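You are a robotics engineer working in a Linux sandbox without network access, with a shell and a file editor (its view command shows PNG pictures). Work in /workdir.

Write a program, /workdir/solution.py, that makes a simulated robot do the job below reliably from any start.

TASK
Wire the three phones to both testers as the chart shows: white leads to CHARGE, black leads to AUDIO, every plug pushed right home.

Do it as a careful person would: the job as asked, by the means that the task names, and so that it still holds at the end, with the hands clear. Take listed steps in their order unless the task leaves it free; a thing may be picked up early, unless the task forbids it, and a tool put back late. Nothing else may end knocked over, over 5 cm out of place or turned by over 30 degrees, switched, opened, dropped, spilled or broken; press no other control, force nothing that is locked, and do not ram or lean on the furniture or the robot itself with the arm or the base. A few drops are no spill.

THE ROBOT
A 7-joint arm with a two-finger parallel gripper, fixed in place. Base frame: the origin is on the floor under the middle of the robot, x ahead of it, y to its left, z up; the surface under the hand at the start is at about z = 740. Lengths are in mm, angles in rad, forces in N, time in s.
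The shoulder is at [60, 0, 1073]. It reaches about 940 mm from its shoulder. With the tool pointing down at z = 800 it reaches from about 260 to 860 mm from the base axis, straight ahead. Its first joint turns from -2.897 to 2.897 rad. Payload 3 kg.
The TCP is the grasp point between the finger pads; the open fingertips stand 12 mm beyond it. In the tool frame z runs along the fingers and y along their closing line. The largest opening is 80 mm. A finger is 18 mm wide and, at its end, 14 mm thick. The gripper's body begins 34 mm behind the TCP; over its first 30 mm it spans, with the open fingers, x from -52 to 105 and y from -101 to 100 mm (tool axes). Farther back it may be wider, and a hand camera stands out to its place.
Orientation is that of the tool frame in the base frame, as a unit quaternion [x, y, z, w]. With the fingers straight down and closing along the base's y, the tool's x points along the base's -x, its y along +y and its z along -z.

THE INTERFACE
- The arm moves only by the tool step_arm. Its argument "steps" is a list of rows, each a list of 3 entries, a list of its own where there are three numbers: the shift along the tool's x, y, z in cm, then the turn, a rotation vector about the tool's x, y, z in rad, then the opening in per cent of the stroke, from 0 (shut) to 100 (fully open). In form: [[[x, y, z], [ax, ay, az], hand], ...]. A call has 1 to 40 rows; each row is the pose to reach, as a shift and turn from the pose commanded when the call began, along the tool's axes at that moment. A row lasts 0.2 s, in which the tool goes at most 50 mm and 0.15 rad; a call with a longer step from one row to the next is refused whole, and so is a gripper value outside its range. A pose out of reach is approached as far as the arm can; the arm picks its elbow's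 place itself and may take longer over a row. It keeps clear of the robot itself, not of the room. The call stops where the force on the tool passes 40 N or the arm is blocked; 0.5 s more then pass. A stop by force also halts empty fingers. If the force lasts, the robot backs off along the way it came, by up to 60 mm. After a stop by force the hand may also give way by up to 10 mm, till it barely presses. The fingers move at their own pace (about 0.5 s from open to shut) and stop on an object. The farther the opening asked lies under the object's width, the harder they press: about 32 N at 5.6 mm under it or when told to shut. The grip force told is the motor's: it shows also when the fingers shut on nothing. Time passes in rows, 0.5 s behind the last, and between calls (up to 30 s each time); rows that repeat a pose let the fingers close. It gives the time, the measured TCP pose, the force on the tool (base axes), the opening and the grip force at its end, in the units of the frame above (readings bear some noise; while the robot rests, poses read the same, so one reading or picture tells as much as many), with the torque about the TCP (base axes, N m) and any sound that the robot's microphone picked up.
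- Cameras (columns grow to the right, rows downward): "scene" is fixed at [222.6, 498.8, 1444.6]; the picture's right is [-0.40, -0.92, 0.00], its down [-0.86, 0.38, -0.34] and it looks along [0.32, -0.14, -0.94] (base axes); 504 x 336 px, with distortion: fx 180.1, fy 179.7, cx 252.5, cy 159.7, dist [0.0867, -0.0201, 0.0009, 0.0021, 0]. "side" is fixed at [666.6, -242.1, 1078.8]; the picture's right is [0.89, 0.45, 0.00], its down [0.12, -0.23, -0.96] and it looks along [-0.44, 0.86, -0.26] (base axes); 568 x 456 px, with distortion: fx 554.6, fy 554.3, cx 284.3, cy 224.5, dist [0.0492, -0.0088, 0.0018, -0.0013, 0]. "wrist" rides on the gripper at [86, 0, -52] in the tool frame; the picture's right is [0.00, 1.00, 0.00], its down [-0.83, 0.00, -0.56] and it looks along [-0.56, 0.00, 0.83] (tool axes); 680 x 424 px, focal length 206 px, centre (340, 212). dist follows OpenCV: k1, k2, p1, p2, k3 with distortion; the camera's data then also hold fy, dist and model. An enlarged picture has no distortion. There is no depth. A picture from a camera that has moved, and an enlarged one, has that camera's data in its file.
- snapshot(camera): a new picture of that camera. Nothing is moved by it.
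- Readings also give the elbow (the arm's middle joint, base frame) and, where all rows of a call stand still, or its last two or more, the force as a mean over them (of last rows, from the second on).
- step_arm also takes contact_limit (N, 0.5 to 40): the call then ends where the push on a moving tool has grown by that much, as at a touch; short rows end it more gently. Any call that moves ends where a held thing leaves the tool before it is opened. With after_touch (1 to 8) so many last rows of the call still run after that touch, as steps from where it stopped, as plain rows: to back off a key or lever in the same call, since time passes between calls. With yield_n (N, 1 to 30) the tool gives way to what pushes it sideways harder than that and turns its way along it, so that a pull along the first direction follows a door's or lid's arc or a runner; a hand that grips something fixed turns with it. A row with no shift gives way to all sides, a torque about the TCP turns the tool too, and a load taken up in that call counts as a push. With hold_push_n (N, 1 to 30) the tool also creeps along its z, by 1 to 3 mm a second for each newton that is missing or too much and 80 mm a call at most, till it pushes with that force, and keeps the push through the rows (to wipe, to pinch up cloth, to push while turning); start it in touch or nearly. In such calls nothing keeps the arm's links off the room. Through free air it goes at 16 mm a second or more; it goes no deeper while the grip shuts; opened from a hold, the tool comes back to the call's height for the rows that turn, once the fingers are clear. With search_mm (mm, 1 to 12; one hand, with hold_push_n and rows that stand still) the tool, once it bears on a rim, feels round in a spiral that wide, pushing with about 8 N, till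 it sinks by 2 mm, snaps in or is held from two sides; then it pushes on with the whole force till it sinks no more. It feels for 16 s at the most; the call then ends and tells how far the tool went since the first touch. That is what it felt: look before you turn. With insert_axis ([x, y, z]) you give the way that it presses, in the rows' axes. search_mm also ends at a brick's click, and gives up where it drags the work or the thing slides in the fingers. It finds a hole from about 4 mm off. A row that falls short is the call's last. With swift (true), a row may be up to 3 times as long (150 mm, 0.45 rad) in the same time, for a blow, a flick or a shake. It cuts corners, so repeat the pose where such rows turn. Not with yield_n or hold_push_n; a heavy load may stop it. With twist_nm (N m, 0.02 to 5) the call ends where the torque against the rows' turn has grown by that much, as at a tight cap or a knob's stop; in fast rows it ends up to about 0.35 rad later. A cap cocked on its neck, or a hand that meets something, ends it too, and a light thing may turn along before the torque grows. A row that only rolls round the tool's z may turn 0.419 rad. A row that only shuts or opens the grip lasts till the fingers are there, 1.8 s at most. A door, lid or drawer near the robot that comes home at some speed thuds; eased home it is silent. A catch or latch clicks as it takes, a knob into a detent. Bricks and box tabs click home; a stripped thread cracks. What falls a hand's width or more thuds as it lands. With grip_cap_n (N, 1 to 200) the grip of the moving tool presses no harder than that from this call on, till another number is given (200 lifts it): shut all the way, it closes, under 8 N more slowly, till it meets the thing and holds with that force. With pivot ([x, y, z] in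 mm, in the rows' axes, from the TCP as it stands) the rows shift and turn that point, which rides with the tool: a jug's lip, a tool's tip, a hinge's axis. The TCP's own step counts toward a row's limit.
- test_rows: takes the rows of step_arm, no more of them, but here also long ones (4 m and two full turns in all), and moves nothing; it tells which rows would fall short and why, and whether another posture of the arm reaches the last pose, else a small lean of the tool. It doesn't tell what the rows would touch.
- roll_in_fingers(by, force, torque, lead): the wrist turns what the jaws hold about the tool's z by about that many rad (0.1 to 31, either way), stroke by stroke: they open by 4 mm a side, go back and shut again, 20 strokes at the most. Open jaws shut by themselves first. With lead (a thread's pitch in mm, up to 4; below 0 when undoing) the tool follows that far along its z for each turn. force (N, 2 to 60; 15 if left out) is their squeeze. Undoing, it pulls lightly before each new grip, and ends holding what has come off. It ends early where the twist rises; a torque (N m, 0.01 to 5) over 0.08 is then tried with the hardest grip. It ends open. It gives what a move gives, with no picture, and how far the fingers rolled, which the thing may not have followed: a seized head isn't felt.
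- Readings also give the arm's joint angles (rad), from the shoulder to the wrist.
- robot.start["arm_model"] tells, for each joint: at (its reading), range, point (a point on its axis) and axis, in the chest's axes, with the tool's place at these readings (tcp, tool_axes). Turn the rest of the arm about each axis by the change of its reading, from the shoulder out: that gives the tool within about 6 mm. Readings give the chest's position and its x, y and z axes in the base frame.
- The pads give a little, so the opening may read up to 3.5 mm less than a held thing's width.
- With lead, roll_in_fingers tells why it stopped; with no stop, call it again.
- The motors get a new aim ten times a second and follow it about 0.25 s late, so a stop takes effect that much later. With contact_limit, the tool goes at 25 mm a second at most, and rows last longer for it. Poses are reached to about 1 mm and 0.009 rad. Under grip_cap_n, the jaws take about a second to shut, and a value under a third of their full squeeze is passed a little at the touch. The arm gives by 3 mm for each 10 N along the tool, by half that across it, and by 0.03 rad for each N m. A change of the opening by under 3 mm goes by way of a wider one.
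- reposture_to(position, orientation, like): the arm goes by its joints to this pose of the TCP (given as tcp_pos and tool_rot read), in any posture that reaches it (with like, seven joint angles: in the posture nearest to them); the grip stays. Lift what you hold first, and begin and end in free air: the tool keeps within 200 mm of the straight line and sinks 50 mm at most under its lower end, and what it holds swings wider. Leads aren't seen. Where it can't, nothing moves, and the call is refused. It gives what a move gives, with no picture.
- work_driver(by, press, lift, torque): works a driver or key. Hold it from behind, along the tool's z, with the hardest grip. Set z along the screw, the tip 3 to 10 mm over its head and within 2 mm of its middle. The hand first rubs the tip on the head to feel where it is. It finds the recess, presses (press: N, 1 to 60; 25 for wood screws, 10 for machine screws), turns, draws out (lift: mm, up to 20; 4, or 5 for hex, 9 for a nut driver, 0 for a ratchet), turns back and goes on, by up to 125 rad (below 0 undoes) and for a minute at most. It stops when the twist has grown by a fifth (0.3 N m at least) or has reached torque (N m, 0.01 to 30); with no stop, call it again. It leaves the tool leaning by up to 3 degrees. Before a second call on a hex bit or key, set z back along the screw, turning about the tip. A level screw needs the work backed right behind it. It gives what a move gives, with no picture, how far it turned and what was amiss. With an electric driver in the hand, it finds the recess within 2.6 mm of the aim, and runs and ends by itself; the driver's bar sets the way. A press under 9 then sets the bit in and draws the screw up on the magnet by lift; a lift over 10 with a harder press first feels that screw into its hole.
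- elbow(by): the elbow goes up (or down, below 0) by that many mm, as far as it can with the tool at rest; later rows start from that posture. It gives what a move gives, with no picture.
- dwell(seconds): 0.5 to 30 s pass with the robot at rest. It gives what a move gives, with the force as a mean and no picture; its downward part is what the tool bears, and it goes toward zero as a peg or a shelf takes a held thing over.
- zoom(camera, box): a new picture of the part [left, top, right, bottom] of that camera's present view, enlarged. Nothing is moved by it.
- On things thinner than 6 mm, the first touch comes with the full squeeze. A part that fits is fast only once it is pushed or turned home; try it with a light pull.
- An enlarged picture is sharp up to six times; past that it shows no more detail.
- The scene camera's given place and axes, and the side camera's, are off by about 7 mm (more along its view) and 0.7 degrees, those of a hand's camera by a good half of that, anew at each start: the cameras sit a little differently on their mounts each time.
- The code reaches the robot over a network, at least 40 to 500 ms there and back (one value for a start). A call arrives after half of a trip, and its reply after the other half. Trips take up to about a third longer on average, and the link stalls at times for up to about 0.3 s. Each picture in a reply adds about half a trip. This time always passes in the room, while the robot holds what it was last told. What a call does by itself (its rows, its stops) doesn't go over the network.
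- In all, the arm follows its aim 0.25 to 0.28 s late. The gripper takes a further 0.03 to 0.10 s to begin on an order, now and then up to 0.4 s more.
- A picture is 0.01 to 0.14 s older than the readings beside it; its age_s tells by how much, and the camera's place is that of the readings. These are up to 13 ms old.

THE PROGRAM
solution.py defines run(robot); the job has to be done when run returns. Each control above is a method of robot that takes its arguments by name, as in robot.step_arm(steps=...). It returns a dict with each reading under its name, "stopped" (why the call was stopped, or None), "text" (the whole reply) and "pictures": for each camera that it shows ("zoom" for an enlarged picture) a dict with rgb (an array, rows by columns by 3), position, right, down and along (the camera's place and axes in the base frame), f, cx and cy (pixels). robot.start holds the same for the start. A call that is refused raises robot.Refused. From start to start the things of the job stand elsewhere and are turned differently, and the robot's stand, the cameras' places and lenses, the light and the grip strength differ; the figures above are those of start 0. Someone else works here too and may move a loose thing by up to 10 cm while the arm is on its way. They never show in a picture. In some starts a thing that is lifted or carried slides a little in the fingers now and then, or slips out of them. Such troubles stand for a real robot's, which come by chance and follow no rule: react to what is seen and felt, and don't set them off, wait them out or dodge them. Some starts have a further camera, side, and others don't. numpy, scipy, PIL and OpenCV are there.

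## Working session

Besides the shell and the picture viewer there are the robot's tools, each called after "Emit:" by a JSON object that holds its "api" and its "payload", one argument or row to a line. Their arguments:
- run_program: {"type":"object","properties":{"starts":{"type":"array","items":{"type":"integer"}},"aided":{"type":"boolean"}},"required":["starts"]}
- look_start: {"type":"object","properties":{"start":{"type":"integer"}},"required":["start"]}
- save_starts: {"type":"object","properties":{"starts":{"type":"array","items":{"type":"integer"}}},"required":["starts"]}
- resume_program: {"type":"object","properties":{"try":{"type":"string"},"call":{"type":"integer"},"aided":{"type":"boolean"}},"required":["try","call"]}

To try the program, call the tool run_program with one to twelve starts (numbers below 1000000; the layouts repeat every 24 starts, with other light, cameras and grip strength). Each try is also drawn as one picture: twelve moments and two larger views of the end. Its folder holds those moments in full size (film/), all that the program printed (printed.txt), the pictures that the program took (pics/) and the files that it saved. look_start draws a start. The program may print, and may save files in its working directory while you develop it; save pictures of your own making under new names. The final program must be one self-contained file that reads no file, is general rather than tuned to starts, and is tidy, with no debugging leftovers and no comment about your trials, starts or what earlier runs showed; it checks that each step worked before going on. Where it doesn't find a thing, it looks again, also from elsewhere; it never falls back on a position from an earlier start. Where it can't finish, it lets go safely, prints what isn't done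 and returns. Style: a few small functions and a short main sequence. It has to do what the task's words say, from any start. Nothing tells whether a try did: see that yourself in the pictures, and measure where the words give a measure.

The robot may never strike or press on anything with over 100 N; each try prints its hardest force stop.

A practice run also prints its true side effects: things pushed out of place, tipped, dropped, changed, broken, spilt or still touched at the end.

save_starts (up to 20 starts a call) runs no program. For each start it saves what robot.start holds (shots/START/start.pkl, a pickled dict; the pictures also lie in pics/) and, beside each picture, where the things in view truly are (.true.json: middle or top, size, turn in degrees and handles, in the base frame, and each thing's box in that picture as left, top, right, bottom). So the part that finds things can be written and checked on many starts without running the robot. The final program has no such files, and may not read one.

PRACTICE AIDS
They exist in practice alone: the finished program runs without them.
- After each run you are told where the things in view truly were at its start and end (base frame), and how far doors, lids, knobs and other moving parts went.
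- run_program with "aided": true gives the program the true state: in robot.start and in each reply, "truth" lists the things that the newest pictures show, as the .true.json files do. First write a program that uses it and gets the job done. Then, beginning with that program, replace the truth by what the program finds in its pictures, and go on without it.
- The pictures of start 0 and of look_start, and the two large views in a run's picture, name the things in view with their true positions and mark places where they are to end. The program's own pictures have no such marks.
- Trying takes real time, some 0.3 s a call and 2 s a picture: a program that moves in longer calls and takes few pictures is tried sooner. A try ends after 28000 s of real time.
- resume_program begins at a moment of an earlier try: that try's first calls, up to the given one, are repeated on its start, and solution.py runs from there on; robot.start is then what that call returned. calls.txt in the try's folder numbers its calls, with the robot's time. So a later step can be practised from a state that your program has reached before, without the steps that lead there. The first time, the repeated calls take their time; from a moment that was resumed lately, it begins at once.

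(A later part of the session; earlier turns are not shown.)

View /workdir/tmp/a.png

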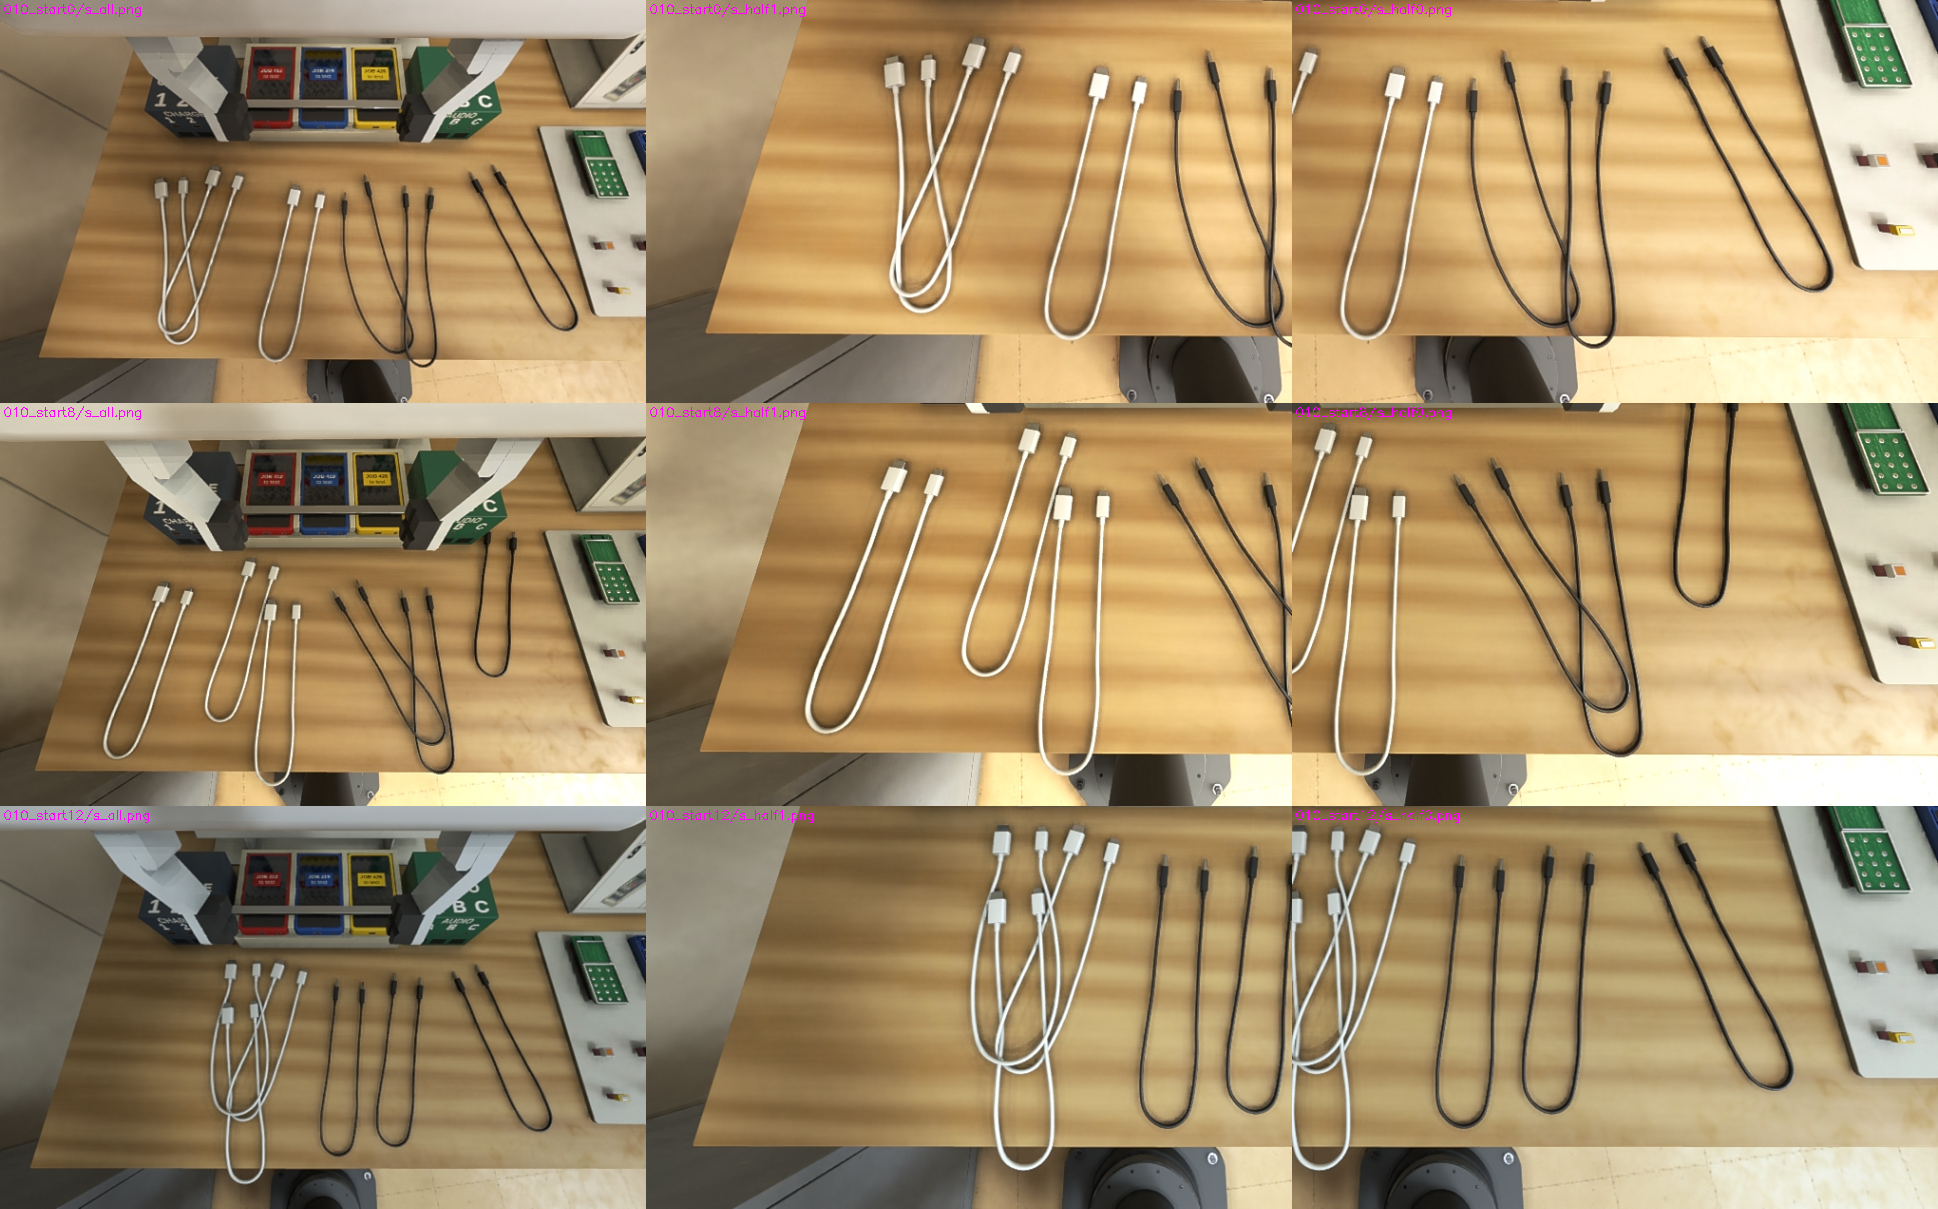

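```bash
cd /workdir; ls; ls src runs tmp; cat src/00_head.py src/10_hand.py
```

```text
__pycache__
dev.py
pics
runs
shots
solution.py
src
start0
tmp
runs:
002_start1
004_start2
005_start2
006_start2
007_start2
008_start2
009_start2
010_start0
010_start12
010_start23
010_start8

src:
00_head.py
10_hand.py
20_rig.py
dev_common.py
dev_gather.py

tmp:
a.png
ba.py
coarse.py
m.py
mont.py
scene0.png
scene1.png
wrist0.png
wrist1.png
x2.npy
"""Wire three phones to the CHARGE and AUDIO testers as the chart shows.

All work is done in the rig's frame: the origin lies on the bench under the middle of the row of
sockets, x runs into the sockets, y to the left and z up. Lengths are in mm, angles in rad.
"""
import itertools
from dataclasses import dataclass, field

import cv2
import numpy as np
from scipy import ndimage
from scipy.optimize import least_squares
from scipy.spatial import ConvexHull, cKDTree
from scipy.spatial.transform import Rotation

X, Y, Z = np.eye(3)
BENCH_HEIGHT = 740.0

# The rig's build.
SOCKET_HEIGHT = 35.0
TESTER_Y, TESTER_PITCH, PHONE_PITCH = 198.0, 32.0, 86.0
CHARGE = [("wide", TESTER_Y + k * TESTER_PITCH) for k in (1, 0, -1)]
AUDIO = [("jack", -TESTER_Y + k * TESTER_PITCH) for k in (1, 0, -1)]
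PHONE_USB = [("slim", k * PHONE_PITCH + 3) for k in (1, 0, -1)]
PHONE_JACK = [("jack", k * PHONE_PITCH - 24) for k in (1, 0, -1)]
SOCKETS = CHARGE + PHONE_USB + PHONE_JACK + AUDIO
SOCKET_RIM = {"wide": (15.0, 7.0), "slim": (11.0, 5.0), "jack": (6.0, 6.0)}
CHART_FOOT, CHART_LEAN, CHART_COLUMN = 154.0, 0.38, 130.5

# The hand camera in the tool frame, near enough to aim a zoom.
CAMERA_PLACE = np.array([86.0, 0, -52])
CAMERA_AXES = np.array([[0, 1, 0], [-0.827, 0, -0.563], [-0.563, 0, 0.827]]).T
PICTURE, FOCAL = np.array([680, 424]), 206.0


class Trouble(Exception):
    """A step did not work."""


def unit(v):
    return v / max(np.linalg.norm(v), 1e-9)


def ramp(v, low, high):
    return np.clip((v - low) / (high - low), 0, 1)


def wrap(angle):
    return (angle + np.pi) % (2 * np.pi) - np.pi


def turn(axis, angle):
    return Rotation.from_rotvec(np.multiply(axis, angle)).as_matrix()


def tool_axes(heading=0.0, lean=0.0):
    """Fingers down, the camera behind them facing `heading`; `lean` tips the fingers forward."""
    return turn(Z, heading) @ turn(Y, np.pi - lean)


def grid(xs, ys, zs):
    return np.stack(np.meshgrid(xs, ys, zs), -1).reshape(-1, 3).astype(float)


def mouth(socket):
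    return np.array([0, socket[1], SOCKET_HEIGHT])


# ---------------------------------------------------------------- arm and camera

class View:
    """A picture of the hand camera, placed in the hand's working frame."""

    def __init__(self, picture, hand):
        self.picture, self.rgb = picture, picture["rgb"]
        self.f, self.centre = picture["f"], np.array([picture["cx"], picture["cy"]])
        self.place(hand.mount, hand.origin, hand.axes)

    def place(self, mount, origin, axes):
        told = np.array([self.picture[k] for k in ("right", "down", "along")]).T
        self.eye = (self.picture["position"] + told @ mount[:3] - origin) @ axes
        self.axes = axes.T @ told @ Rotation.from_rotvec(mount[3:]).as_matrix()
        return self

    def project(self, points):
        seen = (np.asarray(points) - self.eye) @ self.axes
        return self.centre + self.f * seen[..., :2] / np.maximum(seen[..., 2:], 1e-3)

    def shows(self, points, margin=0):
        pixels = self.project(points)
        return ((pixels >= margin) & (pixels <= PICTURE - 1 - margin)).all(-1)

    def sample(self, points, image=None, border=cv2.BORDER_REPLICATE):
        """The picture's (or image's) values at a 2-D array of points."""
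        pixels = np.clip(self.project(points), -9, 9999).astype(np.float32)
        image = self.rgb if image is None else image
        return cv2.remap(image, pixels, None, cv2.INTER_LINEAR, borderMode=border)


def sheet(origin, across, down, us, vs):
    """Points on a plane, as rows by columns by 3."""
    return origin + np.asarray(us)[None, :, None] * across + np.asarray(vs)[:, None, None] * down


class Hand:
    """Moves the tool to poses in a working frame and takes pictures there."""

    def __init__(self, robot):
        self.robot, self.reading = robot, robot.start
        self.origin, self.axes, self.mount = np.zeros(3), np.eye(3), np.zeros(6)
        self.shoulder = np.add(robot.start["chest position"], robot.start["arm_model"]["point"][0])
        self.opening = self.gap
        self.aim = self.pos, self.rot

    def set_frame(self, origin, yaw):
        pos, rot = self.origin + self.axes @ self.aim[0], self.axes @ self.aim[1]
        shoulder = self.origin + self.axes @ self.shoulder
        self.origin, self.axes = np.array(origin, float), turn(Z, yaw)
        self.aim = (pos - self.origin) @ self.axes, self.axes.T @ rot
        self.shoulder = (shoulder - self.origin) @ self.axes

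    @property
    def pos(self):
        return (self.reading["tcp_pos"] - self.origin) @ self.axes

    @property
    def rot(self):
        return self.axes.T @ Rotation.from_quat(self.reading["tool_rot"]).as_matrix()

    @property
    def force(self):
        return np.array(self.reading.get("mean force", self.reading["force"])) @ self.axes

    @property
    def gap(self):
        return self.reading["finger_gap"]

    def reaches(self, pos, rot):
        """Whether the pose leaves the elbow a useful bend."""
        to_wrist = pos - 207 * rot[:, 2] - self.shoulder
        along = to_wrist @ rot[:, 2]
        return np.hypot(np.linalg.norm(to_wrist - along * rot[:, 2]) - 88, along) < 692

    def go(self, *poses, opening=None, step=40.0, rest=0, **options):
        """Go through poses (a position, or a position and axes). False if the arm was stopped."""
        self.opening = self.opening if opening is None else opening
        path = [self.aim]
        for pose in poses or [self.aim]:
            pos, rot = pose if isinstance(pose, tuple) else (pose, path[-1][1])
            start, start_rot = path[-1]
            shift, spin = pos - start, Rotation.from_matrix(start_rot.T @ rot).as_rotvec()
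            n = int(np.ceil(max(np.linalg.norm(shift) / step, np.linalg.norm(spin) / 0.13, 1)))
            path += [(start + shift * k / n, start_rot @ turn(spin, k / n)) for k in range(1, n + 1)]
        path = path[1:] + path[-1:] * rest
        return all(self.run_rows(path[i:i + 20], options) for i in range(0, len(path), 20))

    def run_rows(self, path, options):
        start, start_rot = self.aim
        rows = [[((pos - start) @ start_rot / 10).tolist(),
                 Rotation.from_matrix(start_rot.T @ rot).as_rotvec().tolist(),
                 float(np.clip(self.opening / 0.8, 0, 100))] for pos, rot in path]
        self.reading = self.robot.step_arm(steps=rows, **options)
        self.aim = path[-1]
        if self.reading["stopped"]:
            way = unit(path[-1][0] - start)
            on_line = start + way * ((self.pos - start) @ way)
            straight = np.linalg.norm(on_line - self.pos) < 3 and np.allclose(start_rot, path[-1][1])
            self.aim = (on_line, start_rot) if straight else (self.pos, self.rot)
        return not self.reading["stopped"]

    def look(self, target=None, zoom=1.0, box=None):
        """A picture, enlarged round a point or to a box."""
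        if target is not None:
            seen = ((target - self.pos) @ self.rot - CAMERA_PLACE) @ CAMERA_AXES
            half = PICTURE / 2 / zoom
            middle = np.clip(PICTURE / 2 + FOCAL * seen[:2] / seen[2], half, PICTURE - half)
            box = [*(middle - half), *(middle + half)]
        if box is None:
            return View(self.robot.snapshot(camera="wrist")["pictures"]["wrist"], self)
        reply = self.robot.zoom(camera="wrist", box=[int(round(v)) for v in box])
        return View(reply["pictures"]["zoom"], self)
```

```bash
cd /workdir; cat src/20_rig.py src/dev_common.py src/dev_gather.py; cat tmp/mont.py
```

```text
# ---------------------------------------------------------------- the rig and its chart

def colours(rgb):
    r, g, b = cv2.split(cv2.GaussianBlur(rgb, (0, 0), 0.8).astype(np.float32) + 6)
    return {"green": ramp(g / np.maximum(r, b), 1.05, 1.25),
            "navy": ramp(b / r, 0.7, 0.85) * ramp(g / b, 1.25, 1.1) * ramp(g, 140, 100),
            "red": ramp(r / g, 2.0, 2.6) * ramp(b / g, 0.6, 0.8),
            "blue": ramp(b / r, 1.3, 1.7),
            "yellow": ramp(g / b, 2.4, 3.2) * ramp(g / r, 0.68, 0.76),
            "wood": ramp(r / b, 1.5, 1.9) * ramp(r / g, 2.0, 1.8) * ramp(r / g, 1.1, 1.2)}


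def match_rig(view, xs, ys, yaws, z):
    """(score, origin, yaw) of the rig's pose whose coloured parts fit the view best."""
    maps = colours(view.rgb)
    maps["phone"] = maps["red"] + maps["blue"] + maps["yellow"]
    tester = np.vstack([grid([4, 33, 70, 112], [-48, 48], [70]), grid([75, 112], [0], [70]),
                        grid([0], [-48, 48], [6, 45]), grid([0], [0], [26])])
    phone = np.vstack([grid([0], [-25, -12, 14], [38]), grid([86, 104], [-18, 18], [43])])
    marks = [("green", tester - TESTER_Y * Y, 2), ("navy", tester + TESTER_Y * Y, 1),
             ("phone", np.vstack([phone + k * PHONE_PITCH * Y for k in (-1, 0, 1)]), 1.5),
             ("wood", grid([-15], np.arange(-240, 241, 60), [0]), 0.5)]
    origins, found = grid(xs, ys, [z]), []
    for yaw in yaws:
        score = sum(weight * view.sample(origins[:, None] + points @ turn(Z, yaw).T, maps[name],
                                         cv2.BORDER_CONSTANT).mean(1)
                    for name, points, weight in marks)
        found.append((score.max(), origins[score.argmax()], yaw))
    return max(found, key=lambda f: f[0])


def locate_rig(view, z):
    wide = np.arange(-480, 481, 16)
    facing = np.arctan2(view.axes[1, 2], view.axes[0, 2])
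    x, y, _ = view.eye + turn(Z, facing) @ (330 * X)
    _, (x, y, _), yaw = match_rig(view, x + wide, y + wide, facing + np.radians(np.arange(-70, 71, 5)), z)
    near = np.arange(-21, 22, 3)
    return match_rig(view, x + near, y + near, yaw + np.radians(np.arange(-5, 5.1, 0.5)), z)


def swing_to(hand, bearing, radius, height):
    """Go on an arc round the robot, facing outward."""
    now = np.arctan2(*(hand.pos - hand.shoulder)[1::-1])
    arc = [np.array([hand.shoulder[0] + radius * np.cos(a), hand.shoulder[1] + radius * np.sin(a), height])
           for a in np.linspace(now, bearing, 2 + int(abs(bearing - now) / 0.3))]
    hand.go(*arc[:-1], (arc[-1], tool_axes(bearing)), opening=80, rest=2)


def find_rig(hand):
    """Set the hand's frame on the rig, roughly."""
    first = np.arctan2(*(hand.pos - hand.shoulder)[1::-1])
    for bearing in (0.6 * first, 0.0, 0.8, -0.8, 1.5, -1.5):
        swing_to(hand, bearing, 400, BENCH_HEIGHT + 320)
        score, origin, yaw = locate_rig(hand.look(), BENCH_HEIGHT)
        if score < 2.0:
            continue
        hand.set_frame(origin, yaw)
        hand.go((np.array([-190.0, 0, 240]), tool_axes()), rest=2)
        near = np.arange(-45, 46, 3)
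        score, origin, more = match_rig(hand.look(), near, near, np.radians(np.arange(-8, 8.1, 0.5)), 0)
        if score > 2.8:
            hand.set_frame(hand.origin + hand.axes @ origin, yaw + more)
            return
        hand.go(hand.aim[0] + 80 * Z)
        hand.set_frame(np.zeros(3), 0)
    raise Trouble("the rig was not found")


def peak(scores, row, col):
    """The place of a maximum, to a fraction of a cell."""
    def offset(a, b, c):
        return 0.5 * (a - c) / min(a - 2 * b + c, -1e-9)
    if not (0 < row < scores.shape[0] - 1 and 0 < col < scores.shape[1] - 1):
        return np.array([row, col], float)
    return np.array([row + offset(*scores[row - 1:row + 2, col]), col + offset(*scores[row, col - 1:col + 2])])


def spot_sockets(view, reach, cell=0.2):
    """[(socket, pixel)] of the pale socket rims, sought up to `reach` from where they should be."""
    def span(half):
        return np.arange(-int(half / cell), int(half / cell) + 1) * cell
    pale, scores = view.rgb.min(2).astype(np.float32), {}
    for socket in SOCKETS:
        if view.shows(mouth(socket), 25):
            w, h = np.divide(SOCKET_RIM[socket[0]], 2)
            u, v = np.meshgrid(span(w + 1.2), span(h + 1.2))
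            out = np.hypot(u, v) - w if socket[0] == "jack" else np.maximum(abs(u) - w, abs(v) - h)
            rim = np.exp(-((out + 0.3) / 0.45) ** 2).astype(np.float32)
            face = view.sample(sheet(mouth(socket), Y, Z, span(u.max() + reach + cell / 2),
                                     span(v.max() + reach + cell / 2)), pale)
            scores[socket] = cv2.matchTemplate(face, rim, cv2.TM_CCOEFF_NORMED)
    if not scores:
        return []
    together = sum(ndimage.maximum_filter(s, 7).clip(0) ** 2 for s in scores.values())
    row, col = np.unravel_index(ndimage.gaussian_filter(together, 2).argmax(), together.shape)
    rows, cols = np.indices(together.shape)
    found = []
    for socket, score in scores.items():
        best = np.unravel_index(np.where(np.hypot(rows - row, cols - col) < 9, score, -1).argmax(), score.shape)
        if score[best] > 0.55:
            dz, dy = (peak(score, *best) - score.shape[0] // 2) * cell
            found.append((socket, view.project(mouth(socket) + dy * Y + dz * Z)))
    return found


def fit_rig(hand, views, reach):
    """Fit the rig's pose and the camera's mount to the sockets in the views; the errors in mm."""
    spots = [spot_sockets(view, reach) for view in views]
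    origin, yaw = hand.origin, np.arctan2(hand.axes[1, 0], hand.axes[0, 0])

    def errors(p):
        out = []
        for view, found in zip(views, spots):
            view.place(p[4:], origin + p[:3], turn(Z, yaw + p[3]))
            out += [(view.project(mouth(s)) - pixel) * np.linalg.norm(mouth(s) - view.eye) / view.f
                    for s, pixel in found]
        return np.concatenate(out + [p[4:7] * 0.02, p[7:] * 8])

    fit = least_squares(errors, np.r_[np.zeros(4), hand.mount], loss="cauchy", f_scale=reach / 10,
                        x_scale=[1, 1, 1, 0.005, 1, 1, 1, 0.005, 0.005, 0.005])
    hand.mount = fit.x[4:]
    hand.set_frame(origin + fit.x[:3], yaw + fit.x[3])
    return np.linalg.norm(errors(fit.x)[:-6].reshape(-1, 2), axis=1)


def calibrate(hand):
    """Find the rig exactly, and the camera's true mount with it; gives the views taken."""
    views = []
    for extra in (0, 15, 30):
        for y, heading, lean, back, up in ((198, 0, 0.5, 70, 45), (190, 0.6, 0.15, 75, 55), (50, -0.5, 0.1, 75, 55),
                                           (-50, 0.55, 0, 75, 55), (-190, -0.55, 0, 75, 55), (-198, 0, 0.5, 70, 45)):
            target = np.array([0, y, SOCKET_HEIGHT])
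            pos = target + turn(Z, heading) @ [-back - extra, 0, up + extra]
            hand.go((pos, tool_axes(heading, lean)), opening=80, rest=3)
            views.append(hand.look(target, 3))
        for reach in (14, 4, 2):
            errors = fit_rig(hand, views, reach)
        if (errors < 0.4).sum() >= max(15, 0.75 * len(errors)):
            return views
    raise Trouble("the sockets could not be measured")


def glyph(view, points):
    """The pale character in the middle of a patch, cut out and brought to one size."""
    patch = view.sample(points, view.rgb.min(2))
    _, ink = cv2.threshold(patch, 0, 1, cv2.THRESH_BINARY | cv2.THRESH_OTSU)
    count, labels, stats, middles = cv2.connectedComponentsWithStats(ink)
    off_middle = np.linalg.norm(middles - np.divide(ink.shape[::-1], 2), axis=1) / ink.shape[0]
    k = max(range(1, count), key=lambda i: stats[i, 4] * (off_middle[i] < 0.25), default=0)
    left, top, w, h, _ = stats[k]
    cut = cv2.resize((labels == k)[top:top + h, left:left + w].astype(np.float32), (24, 32))
    cut = cv2.GaussianBlur(cut, (0, 0), 1.2).ravel()
    return unit(cut - cut.mean())


def best_order(scores):
    """For each row of a square table its column, and how clearly that beats the next best order."""
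    ranked = sorted((sum(scores[i][j] for i, j in enumerate(order)), order)
                    for order in itertools.permutations(range(len(scores))))
    return ranked[-1][1], ranked[-1][0] - ranked[-2][0]


def read_chart(hand, views):
    """The six links, each a pair (tester socket, phone socket)."""
    def label(socket):
        at = mouth(socket) + 14.5 * Z
        view = max((v for v in views if v.shows(at, 45)), key=lambda v: unit(at - v.eye)[0])
        return glyph(view, sheet(at, -Y, -Z, np.arange(-10, 10, 0.2), np.arange(-8, 8, 0.2)))

    names, up = ("red", "blue", "yellow"), turn(Y, CHART_LEAN) @ Z
    board = sheet(CHART_FOOT * X, -Y, up, np.arange(-80, 80), np.arange(260, 30, -1))
    for back in (200, 160, 250):
        hand.go((np.array([-back, 0, 160.0]), tool_axes(0, 0.45)), opening=80, rest=2)
        view = hand.look(np.array([130, 0, 95]), 2.6)
        maps = colours(view.rgb)
        cells = [cv2.blur(view.sample(board, maps[name]), (96, 36)) for name in names]
        rows = [board[np.unravel_index(cell.argmax(), cell.shape)] for cell in cells]
        phones, sure = best_order([[view.sample(sheet([0, y, 38], Y, Z, [-32, -22, -15, 12, 22], [-2, 0, 2]), maps[name]).mean()
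                                    for _, y in PHONE_USB] for name in names])
        links = []
        for side, tester, phone in ((1, CHARGE, PHONE_USB), (-1, AUDIO, PHONE_JACK)):
            printed = [glyph(view, sheet(row + side * CHART_COLUMN * Y, -Y, -up, np.arange(-20, 20, 0.4),
                                         np.arange(-17, 17, 0.4))) for row in rows]
            order, margin = best_order(np.array(printed) @ np.array([label(s) for s in tester]).T)
            links += [(tester[i], phone[j]) for i, j in zip(order, phones)]
            sure = min(sure, margin)
        if sure > 0.2 and min(cell.max() for cell in cells) > 0.3:
            return links
    raise Trouble("the chart could not be read")


# ---- development only
import pickle as _pk, time as _time, functools as _ft
from PIL import Image as _Im
np.set_printoptions(precision=2, suppress=True, linewidth=170)
def _save_view(name, v, **extra):
    _Im.fromarray(v.rgb).save(name + '.png', compress_level=3)
    _pk.dump(dict(picture={k: x for k, x in v.picture.items() if k != 'rgb'}, eye=v.eye, axes=v.axes, **extra), open(name + '.pkl', 'wb'))
def _trace(name, show=lambda r: r):
    f = globals()[name]
    @_ft.wraps(f)
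    def g(*a, **k):
        t = _time.process_time(); r = f(*a, **k)
        print(f'  [{name} {_time.process_time()-t:.1f}s]', show(r)); return r
    globals()[name] = g
_trace('locate_rig'); _trace('fit_rig', lambda e: (len(e), np.percentile(e,[50,75,100]))); _trace('best_order')
def run(robot):
    t=_time.time()
    hand = Hand(robot)
    find_rig(hand); print('coarse', hand.origin, hand.axes[:, 0])
    views = calibrate(hand); print('fine', hand.origin, np.degrees(np.arctan2(hand.axes[1,0],hand.axes[0,0])), hand.mount[:3], np.degrees(hand.mount[3:]))
    for i,v in enumerate(views): _save_view(f'cal{i}',v)
    print(read_chart(hand, views))
    hand.go((np.array([-122.,0,222]),tool_axes(0,-0.35)),rest=3)
    _pk.dump((hand.origin,hand.axes,hand.mount),open('frame.pkl','wb'))
    r=robot.snapshot(camera='wrist'); _pk.dump(r.get('truth'),open('truth.pkl','wb'))
    _save_view('s_all',View(r['pictures']['wrist'],hand))
    for i,b in enumerate(([0,0,440,275],[240,0,680,275])): _save_view(f's_half{i}',hand.look(box=b))
    for i,(x,y) in enumerate(itertools.product((0,215,430),(0,125))): _save_view(f's_six{i}',hand.look(box=[x,y,x+250,y+156]))
    print('real',_time.time()-t)
import sys,numpy as np,cv2
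from PIL import Image
out,cols,sc=sys.argv[1],int(sys.argv[2]),float(sys.argv[3])
ims=[np.array(Image.open(f).convert('RGB')) for f in sys.argv[4:]]
import os
flip=os.environ.get('FLIP','1')=='1'
ims=[cv2.resize(np.ascontiguousarray(i[::-1,::-1] if flip else i),None,fx=sc,fy=sc,interpolation=cv2.INTER_CUBIC if sc>1 else cv2.INTER_AREA) for i in ims]
for i,f in zip(ims,sys.argv[4:]): cv2.putText(i,'/'.join(f.split('/')[-2:])[-34:],(3,13),0,0.42,(255,0,255),1)
h=max(i.shape[0] for i in ims); w=max(i.shape[1] for i in ims)
rows=(len(ims)+cols-1)//cols
M=np.zeros((rows*h,cols*w,3),np.uint8)
for k,i in enumerate(ims): M[k//cols*h:k//cols*h+i.shape[0],k%cols*w:k%cols*w+i.shape[1]]=i
Image.fromarray(M).save(out)
```

View /workdir/start0/pics/000_wrist.png

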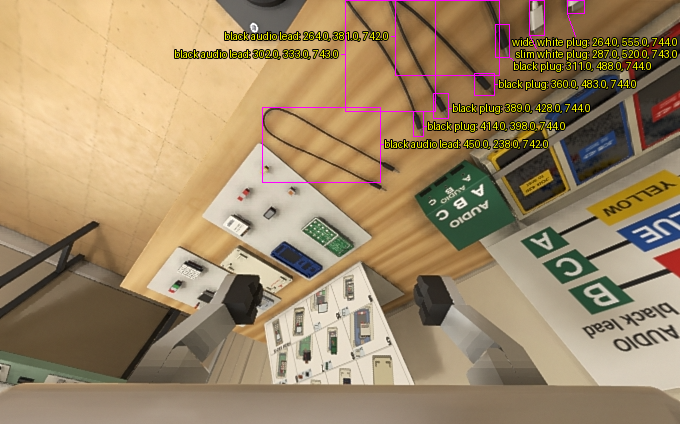

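```bash
cd /workdir; python tmp/mont.py tmp/a.png 3 0.95 runs/010_start0/s_all.png runs/010_start0/s_half1.png runs/010_start0/s_half0.png runs/010_start8/s_all.png runs/010_start8/s_half1.png runs/010_start8/s_half0.png runs/010_start12/s_all.png runs/010_start12/s_half1.png runs/010_start12/s_half0.png; python - <<'E'
import pickle
t=pickle.load(open('/workdir/runs/010_start0/truth.pkl','rb'))
for x in t: print(x)
E
```

```text
{'name': 'white usb lead', 'centre': [69.0, 596.0, 743.0], 'corners': [[138.0, 680.0, 743.0], [111.0, 697.0, 744.0], [8.0, 528.0, 742.0], [33.0, 509.0, 742.0]], 'top_z': 745.0}
{'name': 'wide white plug', 'centre': [120.0, 713.0, 744.0], 'size': [16.0, 8.0, 41.0], 'yaw': -30.0, 'tilt': 90, 'foot_top_z': [740.0, 748.0]}
{'name': 'slim white plug', 'centre': [148.0, 693.0, 743.0], 'size': [12.0, 6.0, 36.0], 'yaw': -37.0, 'tilt': 90, 'foot_top_z': [740.0, 746.0]}
{'name': 'white usb lead', 'centre': [98.0, 587.0, 744.0], 'corners': [[177.0, 661.0, 744.0], [13.0, 553.0, 744.0], [29.0, 525.0, 747.0], [201.0, 629.0, 743.0]], 'top_z': 747.0}
{'name': 'wide white plug', 'centre': [192.0, 672.0, 744.0], 'size': [16.0, 8.0, 41.0], 'yaw': -56.0, 'tilt': 90, 'foot_top_z': [740.0, 748.0]}
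{'name': 'slim white plug', 'centre': [215.0, 637.0, 743.0], 'size': [12.0, 6.0, 36.0], 'yaw': -58.0, 'tilt': 90, 'foot_top_z': [740.0, 746.0]}
{'name': 'white usb lead', 'centre': [172.0, 467.0, 742.0], 'corners': [[248.0, 544.0, 744.0], [88.0, 429.0, 742.0], [105.0, 402.0, 742.0], [274.0, 511.0, 743.0]], 'top_z': 744.0}
{'name': 'wide white plug', 'centre': [264.0, 555.0, 744.0], 'size': [16.0, 8.0, 41.0], 'yaw': -56.0, 'tilt': 90, 'foot_top_z': [740.0, 748.0]}
{'name': 'slim white plug', 'centre': [287.0, 520.0, 743.0], 'size': [12.0, 6.0, 36.0], 'yaw': -56.0, 'tilt': 90, 'foot_top_z': [740.0, 746.0]}
{'name': 'black audio lead', 'centre': [264.0, 381.0, 742.0], 'corners': [[348.0, 467.0, 744.0], [296.0, 475.0, 744.0], [208.0, 312.0, 742.0], [238.0, 293.0, 742.0]], 'top_z': 744.0}
{'name': 'black plug', 'centre': [311.0, 488.0, 744.0], 'size': [8.0, 8.0, 44.0], 'yaw': -48.0, 'tilt': 90, 'foot_top_z': [740.0, 748.0]}
{'name': 'black plug', 'centre': [360.0, 483.0, 744.0], 'size': [8.0, 8.0, 44.0], 'yaw': -34.0, 'tilt': 90, 'foot_top_z': [740.0, 748.0]}
{'name': 'black audio lead', 'centre': [302.0, 333.0, 743.0], 'corners': [[374.0, 414.0, 744.0], [223.0, 282.0, 744.0], [241.0, 260.0, 742.0], [397.0, 388.0, 744.0]], 'top_z': 745.0}
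{'name': 'black plug', 'centre': [389.0, 428.0, 744.0], 'size': [8.0, 8.0, 44.0], 'yaw': -48.0, 'tilt': 90, 'foot_top_z': [740.0, 748.0]}
{'name': 'black plug', 'centre': [414.0, 398.0, 744.0], 'size': [8.0, 8.0, 44.0], 'yaw': -60.0, 'tilt': 90, 'foot_top_z': [740.0, 748.0]}
{'name': 'black audio lead', 'centre': [450.0, 238.0, 742.0], 'corners': [[517.0, 326.0, 744.0], [480.0, 345.0, 744.0], [395.0, 162.0, 742.0], [421.0, 149.0, 742.0]], 'top_z': 744.0}
```

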